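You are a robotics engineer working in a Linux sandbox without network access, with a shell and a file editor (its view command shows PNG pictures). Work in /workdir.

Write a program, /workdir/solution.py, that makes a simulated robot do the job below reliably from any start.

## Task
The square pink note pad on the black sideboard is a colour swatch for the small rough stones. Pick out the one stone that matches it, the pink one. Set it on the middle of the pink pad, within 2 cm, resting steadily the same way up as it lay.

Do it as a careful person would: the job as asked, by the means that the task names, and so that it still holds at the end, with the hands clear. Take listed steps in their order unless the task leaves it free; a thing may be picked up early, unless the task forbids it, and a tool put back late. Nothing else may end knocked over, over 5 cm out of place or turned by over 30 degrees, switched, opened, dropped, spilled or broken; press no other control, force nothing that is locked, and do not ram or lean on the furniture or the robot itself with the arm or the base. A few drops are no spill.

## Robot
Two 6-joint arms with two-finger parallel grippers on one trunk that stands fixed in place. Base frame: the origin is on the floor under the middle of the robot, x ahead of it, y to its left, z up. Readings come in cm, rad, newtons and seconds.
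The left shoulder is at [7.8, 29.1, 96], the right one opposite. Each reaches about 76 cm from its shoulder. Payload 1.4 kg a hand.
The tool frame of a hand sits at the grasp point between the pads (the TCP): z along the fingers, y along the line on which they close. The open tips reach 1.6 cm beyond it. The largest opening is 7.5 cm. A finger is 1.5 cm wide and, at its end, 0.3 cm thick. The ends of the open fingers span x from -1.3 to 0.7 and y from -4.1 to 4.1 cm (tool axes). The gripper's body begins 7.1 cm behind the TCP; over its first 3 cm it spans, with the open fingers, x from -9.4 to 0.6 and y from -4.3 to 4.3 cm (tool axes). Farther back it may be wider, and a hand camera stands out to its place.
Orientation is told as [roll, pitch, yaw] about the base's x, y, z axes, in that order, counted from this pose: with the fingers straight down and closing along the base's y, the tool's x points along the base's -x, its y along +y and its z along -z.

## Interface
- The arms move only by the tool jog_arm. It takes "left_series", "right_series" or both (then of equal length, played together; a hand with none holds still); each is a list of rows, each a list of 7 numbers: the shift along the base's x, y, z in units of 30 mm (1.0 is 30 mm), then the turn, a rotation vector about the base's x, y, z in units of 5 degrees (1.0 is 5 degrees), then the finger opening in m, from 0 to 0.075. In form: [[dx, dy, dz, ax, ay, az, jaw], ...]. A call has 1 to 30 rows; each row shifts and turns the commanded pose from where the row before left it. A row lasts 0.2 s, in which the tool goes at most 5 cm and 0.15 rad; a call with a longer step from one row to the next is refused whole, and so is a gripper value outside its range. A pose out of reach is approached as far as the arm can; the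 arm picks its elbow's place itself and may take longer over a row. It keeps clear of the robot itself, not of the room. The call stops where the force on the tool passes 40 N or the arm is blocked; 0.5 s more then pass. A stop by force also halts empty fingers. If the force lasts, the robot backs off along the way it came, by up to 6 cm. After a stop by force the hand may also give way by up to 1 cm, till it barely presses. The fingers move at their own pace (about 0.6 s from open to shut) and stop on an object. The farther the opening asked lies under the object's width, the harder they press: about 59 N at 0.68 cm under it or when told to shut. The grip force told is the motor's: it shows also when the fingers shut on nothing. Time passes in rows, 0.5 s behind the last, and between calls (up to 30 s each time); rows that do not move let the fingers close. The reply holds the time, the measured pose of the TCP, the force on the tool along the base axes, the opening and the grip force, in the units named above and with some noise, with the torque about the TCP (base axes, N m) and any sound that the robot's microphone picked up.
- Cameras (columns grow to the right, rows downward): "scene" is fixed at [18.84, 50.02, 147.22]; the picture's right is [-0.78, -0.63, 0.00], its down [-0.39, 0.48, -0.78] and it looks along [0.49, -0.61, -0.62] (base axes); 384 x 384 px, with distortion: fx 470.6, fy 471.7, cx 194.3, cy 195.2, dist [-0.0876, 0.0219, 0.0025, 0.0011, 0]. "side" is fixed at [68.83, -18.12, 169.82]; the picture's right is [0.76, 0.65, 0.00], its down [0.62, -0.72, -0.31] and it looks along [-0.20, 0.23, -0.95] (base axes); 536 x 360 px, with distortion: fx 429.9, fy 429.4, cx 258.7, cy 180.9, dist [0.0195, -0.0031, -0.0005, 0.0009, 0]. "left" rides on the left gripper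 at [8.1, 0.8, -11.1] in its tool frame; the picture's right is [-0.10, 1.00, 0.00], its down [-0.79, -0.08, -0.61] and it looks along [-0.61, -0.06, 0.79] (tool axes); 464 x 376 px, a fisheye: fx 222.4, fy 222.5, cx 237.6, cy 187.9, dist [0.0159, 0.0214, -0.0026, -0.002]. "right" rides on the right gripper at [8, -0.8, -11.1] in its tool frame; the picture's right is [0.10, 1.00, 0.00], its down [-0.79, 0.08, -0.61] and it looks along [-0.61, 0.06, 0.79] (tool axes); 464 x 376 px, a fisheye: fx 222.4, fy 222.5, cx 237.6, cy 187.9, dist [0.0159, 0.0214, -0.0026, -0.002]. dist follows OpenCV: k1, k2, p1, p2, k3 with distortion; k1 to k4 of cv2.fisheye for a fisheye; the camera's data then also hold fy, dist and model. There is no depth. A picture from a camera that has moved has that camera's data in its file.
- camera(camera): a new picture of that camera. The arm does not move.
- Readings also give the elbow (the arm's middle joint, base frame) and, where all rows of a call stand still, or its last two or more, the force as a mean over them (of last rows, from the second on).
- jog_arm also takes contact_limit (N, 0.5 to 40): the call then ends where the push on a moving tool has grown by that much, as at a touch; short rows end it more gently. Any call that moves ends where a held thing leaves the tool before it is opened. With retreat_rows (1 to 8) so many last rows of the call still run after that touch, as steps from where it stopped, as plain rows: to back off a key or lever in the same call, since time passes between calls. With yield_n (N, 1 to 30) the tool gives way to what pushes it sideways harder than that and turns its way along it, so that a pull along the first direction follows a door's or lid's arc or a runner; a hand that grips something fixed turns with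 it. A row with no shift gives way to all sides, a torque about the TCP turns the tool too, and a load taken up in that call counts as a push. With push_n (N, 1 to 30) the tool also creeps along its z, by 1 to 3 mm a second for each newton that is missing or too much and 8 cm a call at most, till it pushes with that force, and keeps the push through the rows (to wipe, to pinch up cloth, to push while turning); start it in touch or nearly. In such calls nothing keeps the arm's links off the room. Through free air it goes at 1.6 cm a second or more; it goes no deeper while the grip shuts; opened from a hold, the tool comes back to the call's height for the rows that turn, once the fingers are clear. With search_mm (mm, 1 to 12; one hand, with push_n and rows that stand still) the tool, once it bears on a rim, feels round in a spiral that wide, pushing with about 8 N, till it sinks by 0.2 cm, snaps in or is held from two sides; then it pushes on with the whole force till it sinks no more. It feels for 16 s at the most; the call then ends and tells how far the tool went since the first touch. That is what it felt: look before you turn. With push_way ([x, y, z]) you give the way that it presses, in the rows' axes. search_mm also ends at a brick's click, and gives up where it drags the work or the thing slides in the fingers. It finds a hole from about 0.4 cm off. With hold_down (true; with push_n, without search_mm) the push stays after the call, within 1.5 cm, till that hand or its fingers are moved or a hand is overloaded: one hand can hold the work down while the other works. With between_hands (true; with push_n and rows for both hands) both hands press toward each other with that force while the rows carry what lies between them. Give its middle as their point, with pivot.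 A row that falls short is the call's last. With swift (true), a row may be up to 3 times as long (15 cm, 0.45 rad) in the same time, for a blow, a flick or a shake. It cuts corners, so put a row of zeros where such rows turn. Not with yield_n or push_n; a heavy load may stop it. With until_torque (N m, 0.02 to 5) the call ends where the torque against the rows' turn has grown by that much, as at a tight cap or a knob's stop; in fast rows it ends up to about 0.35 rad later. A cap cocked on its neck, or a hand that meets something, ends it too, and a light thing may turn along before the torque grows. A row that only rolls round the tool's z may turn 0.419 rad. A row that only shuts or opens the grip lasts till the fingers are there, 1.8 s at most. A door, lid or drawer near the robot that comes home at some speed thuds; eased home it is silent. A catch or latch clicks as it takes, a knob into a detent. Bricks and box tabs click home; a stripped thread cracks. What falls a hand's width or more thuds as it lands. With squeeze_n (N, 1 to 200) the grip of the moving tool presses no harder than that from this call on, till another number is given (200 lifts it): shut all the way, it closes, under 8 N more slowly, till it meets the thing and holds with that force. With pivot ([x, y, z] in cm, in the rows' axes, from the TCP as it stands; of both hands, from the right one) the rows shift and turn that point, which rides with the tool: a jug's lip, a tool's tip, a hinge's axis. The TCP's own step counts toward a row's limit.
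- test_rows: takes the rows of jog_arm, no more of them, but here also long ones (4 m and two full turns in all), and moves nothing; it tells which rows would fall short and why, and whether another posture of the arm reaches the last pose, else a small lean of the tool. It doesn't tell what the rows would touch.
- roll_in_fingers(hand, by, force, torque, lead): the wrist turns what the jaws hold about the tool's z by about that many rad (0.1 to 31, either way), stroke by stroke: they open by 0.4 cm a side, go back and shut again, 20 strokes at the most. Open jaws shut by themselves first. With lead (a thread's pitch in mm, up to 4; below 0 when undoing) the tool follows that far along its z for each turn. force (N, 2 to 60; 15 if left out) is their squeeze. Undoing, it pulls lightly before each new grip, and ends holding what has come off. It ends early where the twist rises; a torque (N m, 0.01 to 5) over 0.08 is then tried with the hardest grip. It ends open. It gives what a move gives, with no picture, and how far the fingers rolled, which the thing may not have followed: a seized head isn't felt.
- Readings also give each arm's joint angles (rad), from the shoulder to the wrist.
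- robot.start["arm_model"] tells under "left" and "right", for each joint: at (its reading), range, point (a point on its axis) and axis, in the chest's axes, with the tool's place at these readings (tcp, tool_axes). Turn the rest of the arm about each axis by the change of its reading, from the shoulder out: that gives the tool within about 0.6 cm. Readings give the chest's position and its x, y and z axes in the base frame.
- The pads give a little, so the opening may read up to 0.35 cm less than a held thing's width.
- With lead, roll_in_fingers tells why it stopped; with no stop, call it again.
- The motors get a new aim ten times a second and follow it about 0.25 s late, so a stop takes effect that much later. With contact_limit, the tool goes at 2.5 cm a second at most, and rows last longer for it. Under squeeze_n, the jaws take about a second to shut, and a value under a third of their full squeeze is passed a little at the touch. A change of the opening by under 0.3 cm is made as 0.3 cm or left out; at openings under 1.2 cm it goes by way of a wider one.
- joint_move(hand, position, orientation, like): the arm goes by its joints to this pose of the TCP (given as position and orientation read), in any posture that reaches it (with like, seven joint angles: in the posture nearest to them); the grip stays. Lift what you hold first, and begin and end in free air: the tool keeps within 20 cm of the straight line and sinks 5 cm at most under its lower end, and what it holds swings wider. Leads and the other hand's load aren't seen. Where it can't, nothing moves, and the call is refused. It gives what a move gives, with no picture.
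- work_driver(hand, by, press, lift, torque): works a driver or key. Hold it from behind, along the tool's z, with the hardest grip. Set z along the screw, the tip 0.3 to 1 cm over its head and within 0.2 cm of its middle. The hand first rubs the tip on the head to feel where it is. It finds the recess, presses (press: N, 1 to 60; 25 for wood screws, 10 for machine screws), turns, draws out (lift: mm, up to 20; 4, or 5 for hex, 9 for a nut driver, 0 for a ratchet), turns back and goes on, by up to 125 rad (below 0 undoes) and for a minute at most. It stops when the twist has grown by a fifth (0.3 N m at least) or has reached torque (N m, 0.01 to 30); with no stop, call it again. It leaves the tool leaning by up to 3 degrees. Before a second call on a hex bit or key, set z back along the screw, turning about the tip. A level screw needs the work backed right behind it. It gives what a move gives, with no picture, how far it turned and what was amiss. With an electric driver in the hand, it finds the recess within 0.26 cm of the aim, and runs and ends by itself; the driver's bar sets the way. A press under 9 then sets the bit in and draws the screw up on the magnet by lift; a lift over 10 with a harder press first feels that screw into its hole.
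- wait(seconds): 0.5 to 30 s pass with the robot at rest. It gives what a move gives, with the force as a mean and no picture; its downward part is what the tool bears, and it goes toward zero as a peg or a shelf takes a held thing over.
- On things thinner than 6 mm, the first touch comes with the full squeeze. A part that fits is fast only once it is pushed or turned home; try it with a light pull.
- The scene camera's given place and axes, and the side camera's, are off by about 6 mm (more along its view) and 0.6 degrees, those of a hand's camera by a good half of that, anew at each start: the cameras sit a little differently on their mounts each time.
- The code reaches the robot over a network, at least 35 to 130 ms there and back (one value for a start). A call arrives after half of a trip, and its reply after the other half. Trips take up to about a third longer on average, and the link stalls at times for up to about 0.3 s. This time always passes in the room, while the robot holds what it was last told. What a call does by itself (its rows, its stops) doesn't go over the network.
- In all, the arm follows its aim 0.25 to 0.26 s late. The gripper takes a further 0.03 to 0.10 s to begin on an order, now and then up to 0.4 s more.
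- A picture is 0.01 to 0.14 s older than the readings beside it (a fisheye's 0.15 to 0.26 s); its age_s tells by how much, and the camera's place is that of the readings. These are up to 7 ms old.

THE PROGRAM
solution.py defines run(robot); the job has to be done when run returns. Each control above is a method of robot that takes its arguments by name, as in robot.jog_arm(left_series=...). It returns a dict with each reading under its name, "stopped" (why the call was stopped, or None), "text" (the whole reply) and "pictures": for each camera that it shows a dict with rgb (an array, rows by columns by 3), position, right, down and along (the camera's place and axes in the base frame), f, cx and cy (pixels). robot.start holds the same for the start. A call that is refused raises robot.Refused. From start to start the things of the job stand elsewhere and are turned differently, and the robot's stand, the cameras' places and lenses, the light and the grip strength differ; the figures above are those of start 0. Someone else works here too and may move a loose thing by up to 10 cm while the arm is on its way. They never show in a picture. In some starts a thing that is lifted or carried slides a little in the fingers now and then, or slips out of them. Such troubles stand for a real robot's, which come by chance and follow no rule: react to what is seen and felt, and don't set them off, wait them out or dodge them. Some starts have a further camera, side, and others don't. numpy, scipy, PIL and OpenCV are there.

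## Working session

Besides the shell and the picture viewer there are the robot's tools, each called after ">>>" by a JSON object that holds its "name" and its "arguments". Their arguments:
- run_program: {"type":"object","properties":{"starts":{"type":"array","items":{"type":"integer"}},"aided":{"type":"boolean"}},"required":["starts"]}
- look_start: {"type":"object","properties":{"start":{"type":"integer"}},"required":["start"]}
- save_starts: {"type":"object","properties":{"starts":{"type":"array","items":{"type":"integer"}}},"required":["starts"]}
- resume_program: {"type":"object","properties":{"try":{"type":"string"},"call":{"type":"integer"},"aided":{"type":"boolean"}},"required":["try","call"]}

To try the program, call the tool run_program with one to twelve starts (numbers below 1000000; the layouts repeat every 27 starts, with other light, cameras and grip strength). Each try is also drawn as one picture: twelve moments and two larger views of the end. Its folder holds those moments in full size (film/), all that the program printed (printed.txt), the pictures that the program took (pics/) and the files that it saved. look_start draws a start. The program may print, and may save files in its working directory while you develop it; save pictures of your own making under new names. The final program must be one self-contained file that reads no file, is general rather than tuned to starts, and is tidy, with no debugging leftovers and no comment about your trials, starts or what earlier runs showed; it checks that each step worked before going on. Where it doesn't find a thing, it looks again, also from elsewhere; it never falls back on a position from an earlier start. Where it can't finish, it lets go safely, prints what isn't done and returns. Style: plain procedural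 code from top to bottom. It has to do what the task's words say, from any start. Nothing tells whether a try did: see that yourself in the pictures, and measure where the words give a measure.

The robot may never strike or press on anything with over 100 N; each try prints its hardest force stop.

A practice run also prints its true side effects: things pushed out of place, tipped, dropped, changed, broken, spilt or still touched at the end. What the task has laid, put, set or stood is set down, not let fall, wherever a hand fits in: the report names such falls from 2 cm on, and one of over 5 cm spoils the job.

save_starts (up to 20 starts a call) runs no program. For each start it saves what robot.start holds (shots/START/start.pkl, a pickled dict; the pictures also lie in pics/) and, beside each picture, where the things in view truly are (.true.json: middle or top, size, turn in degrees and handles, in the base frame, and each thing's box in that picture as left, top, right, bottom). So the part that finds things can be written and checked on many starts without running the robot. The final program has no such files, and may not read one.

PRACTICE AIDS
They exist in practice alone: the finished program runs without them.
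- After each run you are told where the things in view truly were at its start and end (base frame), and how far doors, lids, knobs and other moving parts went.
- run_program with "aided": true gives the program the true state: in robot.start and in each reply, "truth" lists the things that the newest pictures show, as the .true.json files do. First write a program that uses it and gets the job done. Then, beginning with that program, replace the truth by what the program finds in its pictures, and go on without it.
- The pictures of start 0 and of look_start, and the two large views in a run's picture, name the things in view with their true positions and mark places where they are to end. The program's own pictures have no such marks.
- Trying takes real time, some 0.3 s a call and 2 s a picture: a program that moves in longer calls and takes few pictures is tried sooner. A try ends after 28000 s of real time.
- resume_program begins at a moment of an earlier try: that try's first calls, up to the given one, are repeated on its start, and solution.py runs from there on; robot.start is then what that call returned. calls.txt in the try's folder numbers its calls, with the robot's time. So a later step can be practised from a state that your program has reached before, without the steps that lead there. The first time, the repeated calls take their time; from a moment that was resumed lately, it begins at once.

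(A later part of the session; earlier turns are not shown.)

>>> {"name": "run_program", "arguments": {"starts": [124,125,126,127,128,129,130,131,132,133,134,135]}}

```text
start 124: the program ran to its end; ended at 99 s after 52 calls; force stops 0; side effects: none; picture: runs/036_start124/film.png
truly, at the start (base frame, cm): rhodonite stone middle [61.4, 16.1, 83.5], turned -144.0 degrees; sticky notes middle [55.6, -6.3, 82.5], turned 87.0 degrees; coral piece middle [58.4, 31.3, 86.8], turned -90.0 degrees; malachite stone middle [54.5, -30.0, 82.9], turned -90.0 degrees; quartz stone middle [59.7, 11.1, 83.5], turned -72.0 degrees; quartz stone middle [64.0, 8.0, 83.7], turned 0.0 degrees
truly, at the end (base frame, cm): rhodonite stone middle [56.0, -6.8, 84.0], turned -178.0 degrees; sticky notes middle [55.6, -6.4, 82.5], turned 87.0 degrees; malachite stone middle [54.5, -30.0, 82.9], turned -90.0 degrees; coral piece middle [58.4, 31.3, 86.8], turned -90.0 degrees; table flag middle [61.5, -35.7, 105.5], turned 40.0 degrees; pyrite cluster middle [57.8, -42.5, 83.9], turned -90.0 degrees; small pot middle [55.5, -53.0, 85.1], turned -90.0 degrees; quartz stone middle [59.7, 11.1, 83.5], turned -72.0 degrees; table flag middle [63.5, -51.2, 105.5], turned 40.0 degrees; stone dish middle [64.0, 12.5, 83.9], turned -90.0 degrees
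truly, parts that move: salt lamp switch turns from 0 (shut) to 50 (open) degrees: 50 at the start, 50 to 50 on the way, 50 at the end; black sideboard top drawer slides from 0 (shut) to 280 (open) mm: 0 at the start, 0 to 0 on the way, 0 at the end

start 125: the program ran to its end; ended at 168 s after 89 calls; force stops 0; side effects: none; picture: runs/036_start125/film.png
truly, at the start (base frame, cm): rhodonite stone middle [66.4, 11.1, 83.5], turned -144.0 degrees; sticky notes middle [60.3, -16.5, 82.5], turned 77.0 degrees; coral piece middle [63.4, 26.3, 86.8], turned -90.0 degrees; quartz stone middle [64.7, 6.1, 83.5], turned -72.0 degrees; malachite stone middle [59.5, -35.0, 82.9], turned -90.0 degrees; stone dish middle [69.0, 7.5, 83.9], turned -90.0 degrees; quartz stone middle [69.0, 3.0, 83.7], turned 0.0 degrees; obsidian stone middle [71.6, 11.1, 83.6], turned 144.0 degrees
truly, at the end (base frame, cm): rhodonite stone middle [60.3, -16.6, 84.0], turned -178.0 degrees; sticky notes middle [60.3, -16.5, 82.5], turned 77.0 degrees; malachite stone middle [59.5, -35.0, 82.9], turned -90.0 degrees; coral piece middle [63.4, 26.3, 86.8], turned -90.0 degrees; table flag middle [66.5, -40.7, 105.5], turned 40.0 degrees; pyrite cluster middle [62.8, -47.5, 83.9], turned -90.0 degrees
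truly, parts that move: salt lamp switch turns from 0 (shut) to 50 (open) degrees: 50 at the start, 50 to 50 on the way, 50 at the end; black sideboard top drawer slides from 0 (shut) to 280 (open) mm: 0 at the start, 0 to 0 on the way, 0 at the end

start 126: the program ran to its end; ended at 91 s after 47 calls; force stops 0; side effects: none; picture: runs/036_start126/film.png
truly, at the start (base frame, cm): rhodonite stone middle [66.4, 16.1, 83.5], turned -144.0 degrees; sticky notes middle [62.7, -6.3, 82.5], turned -87.0 degrees; malachite stone middle [59.5, -30.0, 82.9], turned -90.0 degrees; coral piece middle [63.4, 31.3, 86.8], turned -90.0 degrees
truly, at the end (base frame, cm): rhodonite stone middle [63.1, -6.3, 84.0], turned -170.0 degrees; sticky notes middle [62.9, -6.5, 82.5], turned -87.0 degrees; malachite stone middle [59.5, -30.0, 82.9], turned -90.0 degrees; coral piece middle [63.4, 31.3, 86.8], turned -90.0 degrees; table flag middle [66.5, -35.7, 105.5], turned 40.0 degrees; pyrite cluster middle [62.8, -42.5, 83.9], turned -90.0 degrees; small pot middle [60.5, -53.0, 85.1], turned -90.0 degrees
truly, parts that move: black sideboard top drawer slides from 0 (shut) to 280 (open) mm: 0 at the start, 0 to 0 on the way, 0 at the end

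start 127: the program ran to its end; ended at 158 s after 79 calls; force stops 0; side effects: none; picture: runs/036_start127/film.png
truly, at the start (base frame, cm): rhodonite stone middle [66.4, 16.1, 83.5], turned -144.0 degrees; sticky notes middle [61.8, -12.0, 82.5], turned -168.0 degrees; coral piece middle [63.4, 31.3, 86.8], turned -90.0 degrees; quartz stone middle [64.7, 11.1, 83.5], turned -72.0 degrees; stone dish middle [69.0, 12.5, 83.9], turned -90.0 degrees; malachite stone middle [59.5, -30.0, 82.9], turned -90.0 degrees; quartz stone middle [69.0, 8.0, 83.7], turned 0.0 degrees
truly, at the end (base frame, cm): rhodonite stone middle [62.0, -12.3, 84.0], turned 140.0 degrees; sticky notes middle [61.8, -12.0, 82.5], turned -168.0 degrees; malachite stone middle [59.5, -30.0, 82.9], turned -90.0 degrees; coral piece middle [63.4, 31.3, 86.8], turned -90.0 degrees; table flag middle [66.5, -35.7, 105.5], turned 40.0 degrees; pyrite cluster middle [62.8, -42.5, 83.9], turned -90.0 degrees; small pot middle [60.5, -53.0, 85.1], turned -90.0 degrees
truly, parts that move: salt lamp switch turns from 0 (shut) to 50 (open) degrees: 50 at the start, 50 to 50 on the way, 50 at the end; black sideboard top drawer slides from 0 (shut) to 280 (open) mm: 0 at the start, 0 to 0 on the way, 0 at the end

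start 128: the program ran to its end; ended at 1713 s after 595 calls; force stops 0; side effects: rhodonite tipped; picture: runs/036_start128/film.png
truly, at the start (base frame, cm): rhodonite stone middle [66.4, 16.1, 83.5], turned -144.0 degrees; sticky notes middle [62.6, -6.6, 82.5], turned 98.0 degrees; malachite stone middle [59.5, -30.0, 82.9], turned -90.0 degrees; coral piece middle [63.4, 31.3, 86.8], turned -90.0 degrees; quartz stone middle [64.7, 11.1, 83.5], turned -72.0 degrees; table flag middle [66.5, -35.7, 105.5], turned 40.0 degrees; stone dish middle [69.0, 12.5, 83.9], turned -90.0 degrees; quartz stone middle [69.0, 8.0, 83.7], turned 0.0 degrees
truly, at the end (base frame, cm): rhodonite stone middle [63.5, -7.1, 84.3], turned 23.0 degrees; sticky notes middle [62.8, -6.8, 82.5], turned 99.0 degrees; malachite stone middle [59.5, -30.0, 82.9], turned -90.0 degrees; coral piece middle [63.4, 31.3, 86.8], turned -90.0 degrees; table flag middle [66.5, -35.7, 105.5], turned 40.0 degrees; pyrite cluster middle [62.8, -42.5, 83.9], turned -90.0 degrees; small pot middle [60.5, -53.0, 85.1], turned -90.0 degrees
truly, parts that move: black sideboard top drawer slides from 0 (shut) to 280 (open) mm: 0 at the start, 0 to 0 on the way, 0 at the end; salt lamp switch turns from 0 (shut) to 50 (open) degrees: 50 at the start, 50 to 50 on the way, 50 at the end
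Not done: the pink stone is not set on the pad as asked; the stone lies 0.8 cm from the pad's middle, and maybe not the way up that it lay

start 129: the program ran to its end; ended at 98 s after 51 calls; force stops 0; side effects: none; picture: runs/036_start129/film.png
truly, at the start (base frame, cm): rhodonite stone middle [61.4, 11.1, 83.5], turned -144.0 degrees; sticky notes middle [55.3, -22.2, 82.5], turned 35.0 degrees; malachite stone middle [54.5, -35.0, 82.9], turned -90.0 degrees; coral piece middle [58.4, 26.3, 86.8], turned -90.0 degrees; table flag middle [61.5, -40.7, 105.5], turned 40.0 degrees; pile of bulletins middle [68.9, 46.1, 86.3], turned -93.0 degrees; quartz stone middle [59.7, 6.1, 83.5], turned -72.0 degrees; salt lamp middle [71.0, -17.5, 92.2], turned -90.0 degrees; document folder middle [69.0, 46.0, 83.7], turned -88.0 degrees
truly, at the end (base frame, cm): rhodonite stone middle [55.5, -22.1, 84.0], turned 176.0 degrees; sticky notes middle [55.3, -22.2, 82.5], turned 35.0 degrees; malachite stone middle [54.5, -35.0, 82.9], turned -90.0 degrees; coral piece middle [58.4, 26.3, 86.8], turned -90.0 degrees; table flag middle [61.5, -40.7, 105.5], turned 40.0 degrees; pyrite cluster middle [57.8, -47.5, 83.9], turned -90.0 degrees; small pot middle [55.5, -58.0, 85.1], turned -90.0 degrees
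truly, parts that move: black sideboard top drawer slides from 0 (shut) to 280 (open) mm: 0 at the start, 0 to 0 on the way, 0 at the end

start 130: the program ran to its end; ended at 99 s after 51 calls; force stops 0; side effects: none; picture: runs/036_start130/film.png
truly, at the start (base frame, cm): rhodonite stone middle [61.4, 16.1, 83.5], turned -144.0 degrees; sticky notes middle [55.3, -14.3, 82.5], turned -125.0 degrees; coral piece middle [58.4, 31.3, 86.8], turned -90.0 degrees; malachite stone middle [54.5, -30.0, 82.9], turned -90.0 degrees; quartz stone middle [59.7, 11.1, 83.5], turned -72.0 degrees
truly, at the end (base frame, cm): rhodonite stone middle [55.3, -14.2, 84.0], turned -177.0 degrees; sticky notes middle [55.4, -14.4, 82.5], turned -125.0 degrees; malachite stone middle [54.5, -30.0, 82.9], turned -90.0 degrees; coral piece middle [58.4, 31.3, 86.8], turned -90.0 degrees; table flag middle [61.5, -35.7, 105.5], turned 40.0 degrees; pyrite cluster middle [57.8, -42.5, 83.9], turned -90.0 degrees; small pot middle [55.5, -53.0, 85.1], turned -90.0 degrees; quartz stone middle [59.7, 11.1, 83.5], turned -72.0 degrees; table flag middle [63.5, -51.2, 105.5], turned 40.0 degrees
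truly, parts that move: salt lamp switch turns from 0 (shut) to 50 (open) degrees: 50 at the start, 50 to 50 on the way, 50 at the end; black sideboard top drawer slides from 0 (shut) to 280 (open) mm: 0 at the start, 0 to 0 on the way, 0 at the end

start 131: the program ran to its end; ended at 161 s after 84 calls; force stops 0; side effects: none; picture: runs/036_start131/film.png
truly, at the start (base frame, cm): rhodonite stone middle [66.4, 6.1, 83.5], turned -144.0 degrees; sticky notes middle [59.1, -18.1, 82.5], turned 179.0 degrees; malachite stone middle [59.5, -40.0, 82.9], turned -90.0 degrees; quartz stone middle [64.7, 1.1, 83.5], turned -72.0 degrees; coral piece middle [63.4, 21.3, 86.8], turned -90.0 degrees
truly, at the end (base frame, cm): rhodonite stone middle [59.3, -18.0, 84.0], turned -167.0 degrees; sticky notes middle [59.0, -18.2, 82.5], turned 180.0 degrees; malachite stone middle [59.5, -40.0, 82.9], turned -90.0 degrees; coral piece middle [63.4, 21.3, 86.8], turned -90.0 degrees; table flag middle [66.5, -45.7, 105.5], turned 40.0 degrees
truly, parts that move: black sideboard top drawer slides from 0 (shut) to 280 (open) mm: 0 at the start, 0 to 0 on the way, 0 at the end

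start 132: the program ran to its end; ended at 111 s after 59 calls; force stops 0; side effects: none; picture: runs/036_start132/film.png
truly, at the start (base frame, cm): rhodonite stone middle [66.4, 6.1, 83.5], turned -144.0 degrees; sticky notes middle [61.2, -18.2, 82.5], turned -85.0 degrees; malachite stone middle [59.5, -40.0, 82.9], turned -90.0 degrees; coral piece middle [63.4, 21.3, 86.8], turned -90.0 degrees; quartz stone middle [64.7, 1.1, 83.5], turned -72.0 degrees
truly, at the end (base frame, cm): rhodonite stone middle [61.1, -18.6, 84.0], turned 180.0 degrees; sticky notes middle [61.2, -18.2, 82.5], turned -85.0 degrees; malachite stone middle [59.5, -40.0, 82.9], turned -90.0 degrees; coral piece middle [63.4, 21.3, 86.8], turned -90.0 degrees; table flag middle [66.5, -45.7, 105.5], turned 40.0 degrees
truly, parts that move: black sideboard top drawer slides from 0 (shut) to 280 (open) mm: 0 at the start, 0 to 0 on the way, 0 at the end

start 133: the program ran to its end; ended at 91 s after 49 calls; force stops 0; side effects: none; picture: runs/036_start133/film.png
truly, at the start (base frame, cm): rhodonite stone middle [61.4, 16.1, 83.5], turned -144.0 degrees; sticky notes middle [56.9, -13.1, 82.5], turned 142.0 degrees; quartz stone middle [59.7, 11.1, 83.5], turned -72.0 degrees; coral piece middle [58.4, 31.3, 86.8], turned -90.0 degrees; stone dish middle [64.0, 12.5, 83.9], turned -90.0 degrees; quartz stone middle [64.0, 8.0, 83.7], turned 0.0 degrees; malachite stone middle [54.5, -30.0, 82.9], turned -90.0 degrees; obsidian stone middle [66.6, 16.1, 83.6], turned 144.0 degrees; agate stone middle [68.3, 11.1, 83.4], turned 72.0 degrees
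truly, at the end (base frame, cm): rhodonite stone middle [56.7, -12.7, 84.0], turned -174.0 degrees; sticky notes middle [56.9, -13.1, 82.5], turned 142.0 degrees; malachite stone middle [54.5, -30.0, 82.9], turned -90.0 degrees; coral piece middle [58.4, 31.3, 86.8], turned -90.0 degrees; table flag middle [61.5, -35.7, 105.5], turned 40.0 degrees; pyrite cluster middle [57.9, -42.5, 83.9], turned -90.0 degrees; small pot middle [55.5, -53.0, 85.1], turned -90.0 degrees; quartz stone middle [59.7, 11.1, 83.5], turned -72.0 degrees; table flag middle [63.5, -51.2, 105.5], turned 40.0 degrees
truly, parts that move: salt lamp switch turns from 0 (shut) to 50 (open) degrees: 50 at the start, 50 to 50 on the way, 50 at the end; black sideboard top drawer slides from 0 (shut) to 280 (open) mm: 0 at the start, 0 to 0 on the way, 0 at the end

start 134: the program ran to its end; ended at 101 s after 51 calls; force stops 0; side effects: none; picture: runs/036_start134/film.png
truly, at the start (base frame, cm): rhodonite stone middle [66.4, 11.1, 83.5], turned -144.0 degrees; sticky notes middle [60.8, -17.0, 82.5], turned -52.0 degrees; malachite stone middle [59.5, -35.0, 82.9], turned -90.0 degrees; coral piece middle [63.4, 26.3, 86.8], turned -90.0 degrees
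truly, at the end (base frame, cm): rhodonite stone middle [61.1, -16.6, 84.0], turned -177.0 degrees; sticky notes middle [60.8, -17.0, 82.5], turned -52.0 degrees; malachite stone middle [59.5, -35.0, 82.9], turned -90.0 degrees; coral piece middle [63.4, 26.3, 86.8], turned -90.0 degrees; table flag middle [66.5, -40.7, 105.5], turned 40.0 degrees; pyrite cluster middle [62.8, -47.5, 83.9], turned -90.0 degrees
truly, parts that move: salt lamp switch turns from 0 (shut) to 50 (open) degrees: 50 at the start, 50 to 50 on the way, 50 at the end; black sideboard top drawer slides from 0 (shut) to 280 (open) mm: 0 at the start, 0 to 0 on the way, 0 at the end

start 135: the program ran to its end; ended at 106 s after 54 calls; force stops 0; side effects: none; picture: runs/036_start135/film.png
truly, at the start (base frame, cm): rhodonite stone middle [66.4, 16.1, 83.5], turned -144.0 degrees; sticky notes middle [62.3, -16.8, 82.5], turned -86.0 degrees; quartz stone middle [64.7, 11.1, 83.5], turned -72.0 degrees; coral piece middle [63.4, 31.3, 86.8], turned -90.0 degrees; stone dish middle [69.0, 12.5, 83.9], turned -90.0 degrees; quartz stone middle [69.0, 8.0, 83.7], turned 0.0 degrees; malachite stone middle [59.5, -30.0, 82.9], turned -90.0 degrees
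truly, at the end (base frame, cm): rhodonite stone middle [62.4, -16.9, 84.0], turned -179.0 degrees; sticky notes middle [62.3, -16.8, 82.5], turned -86.0 degrees; malachite stone middle [59.5, -30.0, 82.9], turned -90.0 degrees; coral piece middle [63.4, 31.3, 86.8], turned -90.0 degrees; table flag middle [66.5, -35.7, 105.5], turned 40.0 degrees; pyrite cluster middle [62.9, -42.5, 83.9], turned -90.0 degrees; small pot middle [60.5, -53.0, 85.1], turned -90.0 degrees
truly, parts that move: salt lamp switch turns from 0 (shut) to 50 (open) degrees: 50 at the start, 50 to 50 on the way, 50 at the end; black sideboard top drawer slides from 0 (shut) to 280 (open) mm: 0 at the start, 0 to 0 on the way, 0 at the end
```

```bash
cd /workdir && ls runs/036_start128 && cat runs/036_start128/printed.txt && ls runs/036_start128/pics | wc -l && wc -l runs/036_start128/calls.txt && cut -c1-170 runs/036_start128/calls.txt | head -120
```

```text
calls.txt
film
film.png
pics
printed.txt
solution.py
Not done: the pink stone is not set on the pad as asked; the stone lies 0.8 cm from the pad's middle, and maybe not the way up that it lay
202
595 runs/036_start128/calls.txt
1 2.9 s jog_arm
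2 6.1 s jog_arm
3 6.1 s camera
4 9.7 s jog_arm
5 9.7 s camera
6 16.7 s jog_arm
7 16.7 s camera
8 23.8 s jog_arm
9 23.9 s camera
10 26.7 s jog_arm
11 26.7 s camera
12 29.3 s jog_arm
13 29.3 s camera
14 32.1 s jog_arm
15 33.5 s jog_arm
16 34.8 s jog_arm
17 36.2 s jog_arm
18 37.5 s jog_arm
19 38.9 s jog_arm
20 40.3 s jog_arm
21 41.6 s jog_arm
22 42.8 s jog_arm
23 45.7 s jog_arm
24 47.5 s jog_arm
25 48.8 s jog_arm
26 53.2 s jog_arm
27 55.3 s jog_arm
28 57.3 s jog_arm
29 59.9 s jog_arm
30 59.9 s camera
31 62.7 s jog_arm
32 62.7 s camera
33 70.0 s jog_arm
34 70.1 s camera
35 77.9 s jog_arm
36 78.0 s camera
37 81.2 s jog_arm
38 81.2 s camera
39 84.4 s jog_arm
40 84.5 s camera
41 88.4 s jog_arm
42 89.8 s jog_arm
43 91.1 s jog_arm
44 92.5 s jog_arm
45 93.8 s jog_arm
46 95.2 s jog_arm
47 96.5 s jog_arm
48 98.0 s jog_arm
49 99.1 s jog_arm
50 101.7 s jog_arm
51 103.4 s jog_arm
52 104.8 s jog_arm
53 108.1 s jog_arm
54 108.2 s camera
55 110.3 s jog_arm
56 111.7 s jog_arm
57 113.0 s jog_arm
58 114.4 s jog_arm
59 115.7 s jog_arm
60 117.1 s jog_arm
61 118.4 s jog_arm
62 119.8 s jog_arm
63 121.1 s jog_arm
64 122.5 s jog_arm
65 123.9 s jog_arm
66 125.2 s jog_arm
67 126.6 s jog_arm
68 127.9 s jog_arm
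69 129.1 s jog_arm
70 131.6 s jog_arm
71 133.6 s jog_arm
72 136.6 s jog_arm
73 136.6 s camera
74 139.7 s jog_arm
75 139.8 s camera
76 142.8 s jog_arm
77 147.7 s jog_arm
78 151.7 s jog_arm
79 151.7 s camera
80 154.8 s jog_arm
81 154.9 s camera
82 163.1 s jog_arm
83 163.2 s camera
84 172.3 s jog_arm
85 172.3 s camera
86 175.7 s jog_arm
87 175.7 s camera
88 178.7 s jog_arm
89 178.8 s camera
90 182.5 s jog_arm
91 183.8 s jog_arm
92 185.2 s jog_arm
93 186.5 s jog_arm
94 187.9 s jog_arm
95 189.2 s jog_arm
96 190.6 s jog_arm
97 191.9 s jog_arm
98 193.3 s jog_arm
99 194.6 s jog_arm
100 196.0 s jog_arm
101 197.3 s jog_arm
102 198.7 s jog_arm
103 200.0 s jog_arm
104 201.4 s jog_arm
105 202.8 s jog_arm
106 204.2 s jog_arm
107 205.3 s jog_arm
108 209.5 s jog_arm
109 211.5 s jog_arm
110 214.1 s jog_arm
111 216.0 s jog_arm
112 219.2 s jog_arm
113 219.2 s camera
114 223.2 s jog_arm
115 223.3 s camera
116 232.3 s jog_arm
117 232.3 s camera
118 242.1 s jog_arm
119 242.1 s camera
120 245.9 s jog_arm
```

```bash
cd /workdir && md5sum solution.py && cat solution.py | head -480
```

```text
4c0cc7a4bc2a8279c00420d3df04dc0c  solution.py
"""Takes the pink stone out of its dish and sets it on the middle of the pink note pad.

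Lengths are in cm, headings and tilts in degrees. A pose is a pair (position, axes) with the
tool's axes as columns. A tilt counts from the fingers pointing straight down.
"""
from types import SimpleNamespace

import cv2
import numpy as np
from scipy import ndimage
from scipy.interpolate import griddata
from scipy.optimize import least_squares
from scipy.spatial.transform import Rotation

HANDS = ("left", "right")
UP = np.array([0.0, 0.0, 1.0])
FINGERS_DOWN = np.diag([-1.0, 1.0, -1.0])

# How far the readings may be from the truth (one standard deviation).
JOINT_DOUBT = np.radians([1.0, 3.0, 4.0, 4.0, 3.0, 3.0])
REST_DOUBT = 0.5  # of the fingertips' place, with the arm drawn in
PLAY_DOUBT = np.radians(0.15)  # of the first joint, anew at each stop
MOUNT_DOUBT = np.r_[np.radians([0.35] * 3), 0.35, 0.35, 0.6]
TOP_HEIGHT, TOP_DOUBT = 84.0, 8.0  # of a sideboard, before it has been measured

PINK = np.array([0.5, 0.24])  # log(R * B / G^2) and log(R / B)
PALEST_PINK = 0.18
# The least pinkness and the least share of its own brightness within a patch, and its worst mismatch.
PAD_LIMITS = PALEST_PINK, 0.5, 0.8
STONE_LIMITS = 0.26, 0.35, 0.35

SHOULDER = np.eye(6)[1]  # picks out the joint that lowers the arm
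SHOULDER_LEAD = np.radians(0.85)  # how far friction makes it trail its command
SKID = 0.3  # how far the fingertips slide outwards while they feel for a surface
ELBOW_SLACK = 0.5  # how much of the arm's full stretch is left unused

WORK_TILT = 50  # any flatter, and the hand's camera hangs lower than the fingertips
PAD_TILT = 58  # flatter fingers hold more surely; at the pad, the camera hangs clear of the sideboard
ASTRAY = 12.5  # a stone dropped this far from its first place may have left its dish
ASTRAY_TILT, ASTRAY_YAW = 46, 40  # it is then taken across the pad, which the hand's camera has to clear
MOST_TIP = 13  # the stone may be set down tipped by this much and still settles as it lay
GRIP_BACK = 0.65  # slanting fingers cross the stone's middle this far beyond the grasp point
WIDE_OPEN = 6.0
FINGER_ROOM = 0.6  # on each side of the stone; wider fingers would land on its neighbours
SQUEEZE = 12  # N
RIM_LIFT = 4.5  # takes the stone and the fingertips over the rim of a shallow dish
LEAST_GRIP = 0.75  # of the stone's width; a narrower grip has caught only an edge of it
MOST_GIVE = 0.2  # a grip whose width changes by more has let the stone turn in it
MOST_SHORT = 2.0  # a hand that ends farther short of the pad's middle hands over to the other
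PAD_ROOM = 7.5  # from the pad's middle, a stone lies this far to be clear of it
NEAR_ENOUGH = 1.4  # to the pad's middle: 2 cm are asked, less the error of measuring
OVER_YAW, OVER_TILT = 122, -42  # set down from the side like this, the stone gets a quarter turn over
SAME_FACE = 0.67  # the likeness of the markings from which on the same face counts as up
ROUNDS = 14


# ---------------------------------------------------------------- geometry

def unit(vectors):
    return vectors / np.linalg.norm(vectors, axis=-1, keepdims=True)


def capped(vector, most):
    return vector * most / max(np.linalg.norm(vector), most)


def turn(vector):
    return cv2.Rodrigues(np.asarray(vector, float))[0]


def level(heading):
    return turn(UP * np.radians(heading))[:, 0]


def tool_axes(heading, tilt, roll=0):
    return Rotation.from_euler("ZYZ", [heading, -tilt, -roll], degrees=True).as_matrix() @ FINGERS_DOWN


def arm_shape(start, hand):
    model = start["arm_model"][hand]
    chest, chest_axes = np.array(start["chest position"]), np.array(start["chest axes"])
    points = chest + np.array(model["point"]) @ chest_axes
    roll_way = np.array(model["axis"][6]) @ chest_axes
    base, shoulder, _, elbow, wrist, bow, roll = points
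    cross = roll + roll_way * (roll_way @ (bow - roll))
    tcp = chest + np.array(model["tcp"]) @ chest_axes
    return SimpleNamespace(
        base=np.r_[base[:2], shoulder[2]], shoulder=np.linalg.norm((shoulder - base)[:2]),
        upper=np.linalg.norm(elbow - shoulder), fore=np.linalg.norm(wrist - elbow),
        wrist=np.linalg.norm(cross - wrist), cross=np.array(model["tool_axes"]) @ chest_axes @ (cross - tcp))


def rest_pose(arm):
    return arm.base + [20, 0, 6], tool_axes(0, 0)


def before_arm(arm, place):
    """Whether a place lies ahead of an arm and roughly within its reach."""
    return place[0] > arm.base[0] + 15 and np.linalg.norm(place - arm.base) < 85


def posture(arm, pose):
    """The six joint axes at this pose of the tool, and how much farther the arm could stretch."""
    position, axes = pose
    cross = position + axes @ arm.cross
    out = unit((cross - arm.base) * [1, 1, 0])
    side = np.cross(UP, out)
    link = unit(axes[:, 2] - side * (side @ axes[:, 2]))
    wrist = cross - arm.wrist * link
    shoulder = arm.base + arm.shoulder * out
    span = np.linalg.norm(wrist - shoulder)
    line = (wrist - shoulder) / span
    along = min((span ** 2 + arm.upper ** 2 - arm.fore ** 2) / (2 * span), arm.upper)
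    elbow = shoulder + along * line + np.sqrt(arm.upper ** 2 - along ** 2) * np.cross(line, side)
    return SimpleNamespace(points=[arm.base, shoulder, elbow, wrist, cross, cross],
                           ways=[UP, side, side, side, np.cross(side, link), axes[:, 2]],
                           elbow=elbow, out=out, slack=arm.upper + arm.fore - span)


def drawn_in(arm, pose):
    """The pose, drawn towards the arm's base as far as it takes to keep the elbow bent."""
    joints = posture(arm, pose)
    return pose[0] - max(0.0, ELBOW_SLACK - joints.slack) * joints.out, pose[1]


def bend(joints, angles, pose):
    """Where a frame that rides on the hand gets to when the joints turn by these angles."""
    position, axes = pose
    for point, way, angle in zip(joints.points[::-1], joints.ways[::-1], angles[::-1]):
        rotation = turn(way * angle)
        position, axes = point + rotation @ (position - point), rotation @ axes
    return position, axes


def swung_up(arm, pose, by):
    """Where the tool gets to when the shoulder alone lifts it by so much."""
    joints = posture(arm, pose)
    return bend(joints, -by / np.linalg.norm((pose[0] - joints.points[1])[:2]) * SHOULDER, pose)


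def backed(pose, by):
    """The pose, drawn back along the fingers."""
    return pose[0] - by * pose[1][:, 2], pose[1]


def pixel_rays(picture, pixels):
    """Unit rays through these pixels, in the camera's axes."""
    focus = np.array([picture["f"], picture.get("fy", picture["f"])])
    flat = (np.asarray(pixels, float) - [picture["cx"], picture["cy"]]) / focus
    dist = np.array(picture.get("dist", np.zeros(5)), float)
    if picture.get("model") != "fisheye":
        flat = cv2.undistortPoints(flat[:, None], np.eye(3), dist)[:, 0]
        return unit(np.c_[flat, np.ones(len(flat))])
    angle = radius = np.linalg.norm(flat, axis=1) + 1e-9
    for _ in range(8):
        angle = radius / np.polyval(np.r_[dist[3::-1], 1], angle ** 2)
    return np.c_[flat * (np.sin(angle) / radius)[:, None], np.cos(angle)]


def all_rays(picture):
    shape = picture["rgb"].shape[:2]
    return pixel_rays(picture, np.indices(shape)[::-1].reshape(2, -1).T).reshape(*shape, 3)


def meet_level(camera, rays, height):
    """Where a camera's rays meet the level plane at this height."""
    position, axes = camera
    rays = rays @ axes.T
    return position + rays * (position[2] - height) / np.maximum(-rays[..., 2:], 1e-3)


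# ---------------------------------------------------------------- pictures

def colours(picture):
    """How pink, how warm and how bright each pixel is, the first two against the picture's cast."""
    rgb = cv2.GaussianBlur(picture["rgb"].astype(np.float32), (0, 0), 0.8)
    red, green, blue = np.moveaxis(np.log(rgb + 8), 2, 0)
    plain = (rgb.max(axis=2) < 245) & (rgb.min(axis=2) >= min(25, np.median(rgb.min(axis=2))))
    pink, warm = red + blue - 2 * green, red - blue
    return pink - np.median(pink[plain]), warm - np.median(warm[plain]), rgb[..., 0]


def outline(mask):
    """The pixels round the largest piece of a mask."""
    pieces = cv2.findContours(mask.astype(np.uint8), cv2.RETR_EXTERNAL, cv2.CHAIN_APPROX_NONE)[0]
    return max(pieces, key=cv2.contourArea)[:, 0]


def peak(score):
    return np.array(np.unravel_index(score.argmax(), score.shape)[::-1])


def cut_short(patch, hidden):
    return (ndimage.binary_dilation(patch, iterations=2) & hidden).any()


def pink_patches(picture, least_pink, least_bright, worst_match, hidden=False):
    """Outlines of the pink patches, less their mirror image in the gloss, the best match first."""
    pink, warm, bright = colours(picture)
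    pink = np.where(hidden, 0, pink)
    bleached = np.interp(bright, [235, 250], [1.0, 0.4])
    mask = (pink > least_pink * bleached) & (warm < 0.8 * pink + 0.2) & (bright > 20)
    labels, _ = ndimage.label(ndimage.binary_opening(mask, np.ones((3, 3))))
    patches = []
    for label in np.flatnonzero(np.bincount(labels.ravel()) >= 20)[1:]:
        patch = labels == label
        around = ndimage.binary_dilation(patch, iterations=4) & ~ndimage.binary_dilation(patch, iterations=2)
        patch &= bright > least_bright * np.percentile(bright[patch], 80)
        off_tint = np.linalg.norm([np.median(pink[patch]), np.median(warm[patch])] - PINK)
        dimness = max(0.0, 0.6 - np.median(bright[patch]) / np.median(bright))
        mismatch = off_tint + max(0.0, np.percentile(pink[around], 75)) + dimness / 2
        if cut_short(patch, hidden):  # its surround tells nothing then, so the tint has to be the truer
            mismatch = 2.2 * off_tint
        pixels = outline(patch)
        if mismatch < worst_match and pixels.min() > 0 and (pixels < np.array(patch.shape[::-1]) - 1).all():
            patches.append((mismatch, pixels))
    return [pixels for _, pixels in sorted(patches, key=lambda patch: patch[0])]


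def pad_insets(rays, camera, pad, shine, reach):
    """How far inside the pad's top each pixel's ray passes, and inside the pad with its mirror image.

    Both maps are shifted, by so many pixels at most, to where the picture shines pinkest.
    """
    offsets = [(meet_level(camera, rays, pad[2] - depth) - pad[:3]) @ turn(UP * pad[3]) for depth in (0, 1, 2)]
    insets = pad[4] / 2 - np.abs(np.array(offsets)[..., :2]).max(axis=3)
    top, whole = insets[0], insets.max(axis=0)
    template = np.float32(top > 0) - ((-1.5 < whole) & (whole < 0))
    if not template.any():
        return top, whole
    match = cv2.matchTemplate(np.pad(shine, reach, "edge"), template, cv2.TM_CCORR)
    return [ndimage.shift(inset, peak(match)[::-1] - reach, order=0, mode="nearest") for inset in (top, whole)]


def traced(picture, middle, radius):
    """The outline of a roundish thing, given roughly its middle and its radius in pixels."""
    size, reach = 80, 2.2
    zoom = size / (2 * reach * radius)
    spans = np.linalg.norm(np.indices((size, size)) - size / 2, axis=0) / (zoom * radius)
    seeds = np.select([spans < 0.7, spans < 1.2, spans < 1.8], [cv2.GC_FGD, cv2.GC_PR_FGD, cv2.GC_PR_BGD], cv2.GC_BGD)
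    for _ in range(2):
        crop = cv2.warpAffine(picture["rgb"], np.c_[zoom * np.eye(2), size / 2 - zoom * middle], (size, size),
                              flags=cv2.INTER_CUBIC, borderMode=cv2.BORDER_REPLICATE)
        labels = cv2.grabCut(crop, seeds.astype(np.uint8), None, None, None, 3, cv2.GC_INIT_WITH_MASK)[0]
        inside = ndimage.binary_opening(np.isin(labels, [cv2.GC_FGD, cv2.GC_PR_FGD]), iterations=3)
        pixels = middle + (outline(inside) - size / 2) / zoom
        middle = pixels.mean(axis=0)
    return pixels


def completed(picture, pixels, hidden, radius):
    """An outline, traced anew about the disc that fits it best if the hidden region has cut it short."""
    cover = cv2.fillPoly(np.float32(hidden) - 1, [pixels], 1)
    if not cut_short(cover > 0, hidden):
        return pixels
    disc = cv2.getStructuringElement(cv2.MORPH_ELLIPSE, (2 * round(radius) + 1,) * 2)
    return traced(picture, peak(cv2.filter2D(cover, -1, np.float32(disc))), radius)


def rim_score(bright, inside, radius, scale):
    """How well each pixel inside a region is the middle of a disc that is sharply darker than its surround."""
    slopes = np.array(np.gradient(np.log(bright + 8))) * scale * inside
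    steepness = np.linalg.norm(slopes, axis=0) + 1e-6
    slopes *= np.clip(steepness / 0.3 - 1, 0, 1) / steepness
    reach = int(1.6 * radius * scale) + 1
    ways = np.mgrid[-reach:reach + 1, -reach:reach + 1] / scale
    spans = np.linalg.norm(ways, axis=0) + 1e-6
    ring = np.exp(-((spans - radius) / 0.35) ** 2)
    return inside * sum(cv2.filter2D(slope, -1, way / spans * ring / ring.sum()) for slope, way in zip(slopes, ways))


def stone_patches(picture, camera, pad, radius):
    """Outlines of what may be the stone, given the pad's place.

    Beside the pad it shows by its colour. On the pad, pink on pink, it shows by the sharp dark rim
    round its foot.
    """
    pink, _, bright = colours(picture)
    pinkish = (pink > PALEST_PINK) & (bright > 20)
    rays = all_rays(picture)
    scale = picture["f"] / np.linalg.norm(pad[:3] - camera[0])
    inset, whole = pad_insets(rays, camera, pad, pinkish * bright, int(2.5 * scale))
    top, hidden = inset > 0.5, whole > -0.3
    if pinkish[top].sum() <= top.sum() / 2:
        return pink_patches(picture, *STONE_LIMITS)
    found = [completed(picture, pixels, hidden, radius * scale)
             for pixels in pink_patches(picture, *STONE_LIMITS, hidden)]
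    score = pinkish * rim_score(bright, top, radius, scale)
    if score.max() > 0.1:
        column, row = foot = peak(score)
        ray, up = rays[row, column], UP @ camera[1]
        middle = foot + 0.35 * radius * scale * (up - ray * (up @ ray))[:2]
        found.insert(0 if score.max() > 0.2 else len(found), traced(picture, middle, radius * scale))
    return found


def face_on(rays, camera):
    """An outline as seen along its middle: that view's axes (sideways, up, ahead) and its points."""
    ahead = unit(rays.mean(axis=0))
    sideways = unit(np.cross(ahead, UP @ camera[1]))
    frame = np.array([sideways, np.cross(sideways, ahead), ahead])
    points = rays @ frame.T
    return frame, (points[:, :2] / points[:, 2:]).astype(np.float32)


def stone_shape(rays, camera, height):
    """Takes an outline for that of a stone whose middle is at this height, if its size allows."""
    frame, points = face_on(rays, camera)
    hull = cv2.moments(cv2.convexHull(points))
    if cv2.contourArea(points) <= 0.7 * hull["m00"]:
        return None
    ray = unit(np.array([hull["m10"], hull["m01"], hull["m00"]]) @ frame)
    place = meet_level(camera, ray, height)
    distance = np.linalg.norm(place - camera[0])
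    short, long = sorted(distance * np.array(cv2.minAreaRect(points)[1]))
    if not (short > 1.2 and 1.8 < long < 5.5):
        return None
    return SimpleNamespace(guess=place, ray=ray, doubt=0.15, width=distance * np.ptp(points[:, 0]),
                           radius=distance * np.sqrt(hull["m00"] / np.pi))


def pad_shape(rays, camera, height):
    """Takes an outline for that of a square pad whose top is at this height, if its size allows.

    The pad is told by planes through the camera that graze its far and side edges, since
    its flanks and their mirror image blur the near ones.
    """
    frame, points = face_on(rays, camera)
    top = meet_level(camera, rays, height)[:, :2].astype(np.float32)
    middle, sides, yaw = cv2.minAreaRect(top)
    width = np.ptp(points[:, 0]) * np.linalg.norm(np.r_[middle, height] - camera[0])
    whole = cv2.contourArea(points) > 0.78 * cv2.contourArea(cv2.convexHull(points))
    if not (whole and 5.5 < width < 14 and min(sides) > 4.5):
        return None
    angles = np.linspace(0, np.pi, 9)
    ways = np.c_[np.cos(angles), np.sin(angles)]
    planes = unit(np.c_[ways, -(points @ ways.T).max(axis=0)] @ frame)
    return SimpleNamespace(guess=np.r_[middle, height, np.radians(yaw), min(sides)], planes=planes, doubt=0.12)


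def pad_corners(pad):
    angles = pad[3] + np.pi / 4 + np.pi / 2 * np.arange(4)
    return pad[:3] + pad[4] / np.sqrt(2) * np.c_[np.cos(angles), np.sin(angles), np.zeros(4)]


def markings(picture, camera, stone):
    """A map of the fine light and dark marks on a stone's top, from a picture taken above it."""
    spots = (meet_level(camera, all_rays(picture), stone[2] + 0.6) - stone)[..., :2]
    near = np.abs(spots).max(axis=2) < 3.5
    shades = np.log(picture["rgb"][near, 0] + 8.0)
    chart = griddata(spots[near], shades, tuple(np.mgrid[-3:3:91j, -3:3:91j]), fill_value=shades.mean())
    return (ndimage.gaussian_filter(chart, 0.6) - ndimage.gaussian_filter(chart, 2.7)).astype(np.float32)


def likeness(first, second):
    """How well the middle of one such map matches the other, turned, scaled and shifted to suit. The most is 1."""
    middle = first[30:-30, 30:-30]
    disc = cv2.getStructuringElement(cv2.MORPH_ELLIPSE, middle.shape)
    warps = (cv2.getRotationMatrix2D((45, 45), angle, zoom)
             for angle in range(0, 360, 5) for zoom in np.geomspace(0.82, 1.22, 5))
    charts = (cv2.warpAffine(second, warp, second.shape, flags=cv2.INTER_CUBIC)[13:-13, 13:-13] for warp in warps)
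    return max(np.nanmax(cv2.matchTemplate(chart, middle, cv2.TM_CCOEFF_NORMED, mask=disc)) for chart in charts)


# ---------------------------------------------------------------- where things are

def new_rig(robot):
    """All that is known: the readings, the commands, and the unknowns with the sights that fix them."""
    start = robot.start
    rig = SimpleNamespace(
        robot=robot, reading=start, arms={hand: arm_shape(start, hand) for hand in HANDS},
        fixed_cameras=[camera for camera in ("scene", "side") if camera in start["pictures"]],
        jaw={hand: min(start[hand + "_gripper_width"], 7.5) for hand in HANDS},
        prior={}, value={}, sights=[], misfit=0.0, latest={}, failures=0, home=None, grip=None, upset=False)
    rig.command = {hand: read_pose(rig, hand) for hand in HANDS}
    for camera in rig.fixed_cameras:
        add_unknown(rig, camera, np.zeros(6), MOUNT_DOUBT)
    for hand in HANDS:
        add_unknown(rig, hand, np.zeros(6), 0.55 * MOUNT_DOUBT)
        add_unknown(rig, hand + " joints", np.zeros(6), JOINT_DOUBT)
    return rig


def add_unknown(rig, key, guess, doubt):
    rig.prior[key] = np.array([guess, doubt], float)
    rig.value[key] = np.array(guess, float)


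def where(rig, name):
    return rig.value[rig.latest[name]][:3]


def new_place(rig, name, guess, height_doubt=1.0, spread=20.0):
    """Begins anew on a thing's place. Its height and size are kept once they have been measured."""
    doubt = np.array([spread, spread, TOP_DOUBT, 0.5, 1.5][:len(guess)])
    if sum(sight.key[0] == name for sight in rig.sights) > 2:
        doubt[2] = height_doubt
        if name == "pad":
            guess[4], doubt[2], doubt[4] = rig.value[rig.latest[name]][4], 0.1, 0.1
    rig.latest[name] = (name, len(rig.prior))
    add_unknown(rig, rig.latest[name], guess, doubt)


def stone_radius(rig):
    return np.median([sight.radius for sight in rig.sights if sight.key[0] == "stone"])


def off_middle(rig, place):
    return np.linalg.norm((place - where(rig, "pad"))[:2])


def on_pad(rig, place):
    return off_middle(rig, place) < 0.56 * rig.value[rig.latest["pad"]][4]


def read_pose(rig, hand):
    axes = Rotation.from_euler("xyz", rig.reading[hand + "_orientation"]).as_matrix() @ FINGERS_DOWN
    return np.array(rig.reading[hand + "_position"], float), axes


def true_pose(rig, hand):
    pose = read_pose(rig, hand)
    return bend(posture(rig.arms[hand], pose), rig.value[hand + " joints"], pose)


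def as_read(rig, hand, pose):
    """What the readings show when the tool truly has this pose."""
    return bend(posture(rig.arms[hand], pose), -rig.value[hand + " joints"], pose)


def true_camera(view, value):
    (position, axes), mount = view.pose, value[view.camera]
    pose = position + axes @ mount[3:], axes @ turn(mount[:3])
    if not view.joints:
        return pose
    play = np.r_[value[view.key], np.zeros(5)][:6]
    return bend(view.joints, value[view.camera + " joints"] + play, pose)


def sight_errors(sight, value):
    """How far a sight is from what these values would show, in standard deviations."""
    position, axes = true_camera(sight.view, value)
    thing = value[sight.key]
    distance = np.linalg.norm(thing[:3] - position)
    if sight.key[0] == "stone":
        return (unit(thing - position) @ axes - sight.ray) / np.hypot(sight.doubt / distance, 0.002)
    gaps = unit(pad_corners(thing) - position) @ axes @ sight.planes.T
    return gaps.max(axis=0) / np.hypot(sight.doubt / distance, 0.004)


def adjust(rig, sights):
    """The joint offsets, camera mounts and places that fit these sights best, and the misfit left."""
    means, doubts = np.hstack(list(rig.prior.values()))
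    cuts = np.cumsum([prior.shape[1] for prior in rig.prior.values()])[:-1]
    rest = {hand: (posture(arm, rest_pose(arm)), rest_pose(arm)) for hand, arm in rig.arms.items()}

    def values(steps):
        return dict(zip(rig.prior, np.split(means + doubts * steps, cuts)))

    def errors(steps):
        value = values(steps)
        at_rest = [bend(joints, value[hand + " joints"], pose)[0] - pose[0] for hand, (joints, pose) in rest.items()]
        seen = [sight_errors(sight, value) for sight in sights]
        return np.concatenate([steps, np.ravel(at_rest) / REST_DOUBT, *seen])

    fit = least_squares(errors, (np.hstack([rig.value[key] for key in rig.prior]) - means) / doubts,
                        ftol=1e-3, max_nfev=20)
    return values(fit.x), 2 * fit.cost


def note_sight(rig, name, sight, sought):
    """Adds a sight, and tells whether it counts as one of the thing.

    One that does not fit the earlier ones is dropped. If the thing was sought, and not just glimpsed
    in passing, it is then taken to have moved and gets a new place, to be measured anew.
    """
    if name not in rig.latest:
        new_place(rig, name, sight.guess)
    sight.key = rig.latest[name]
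    value, misfit = adjust(rig, rig.sights + [sight])
```

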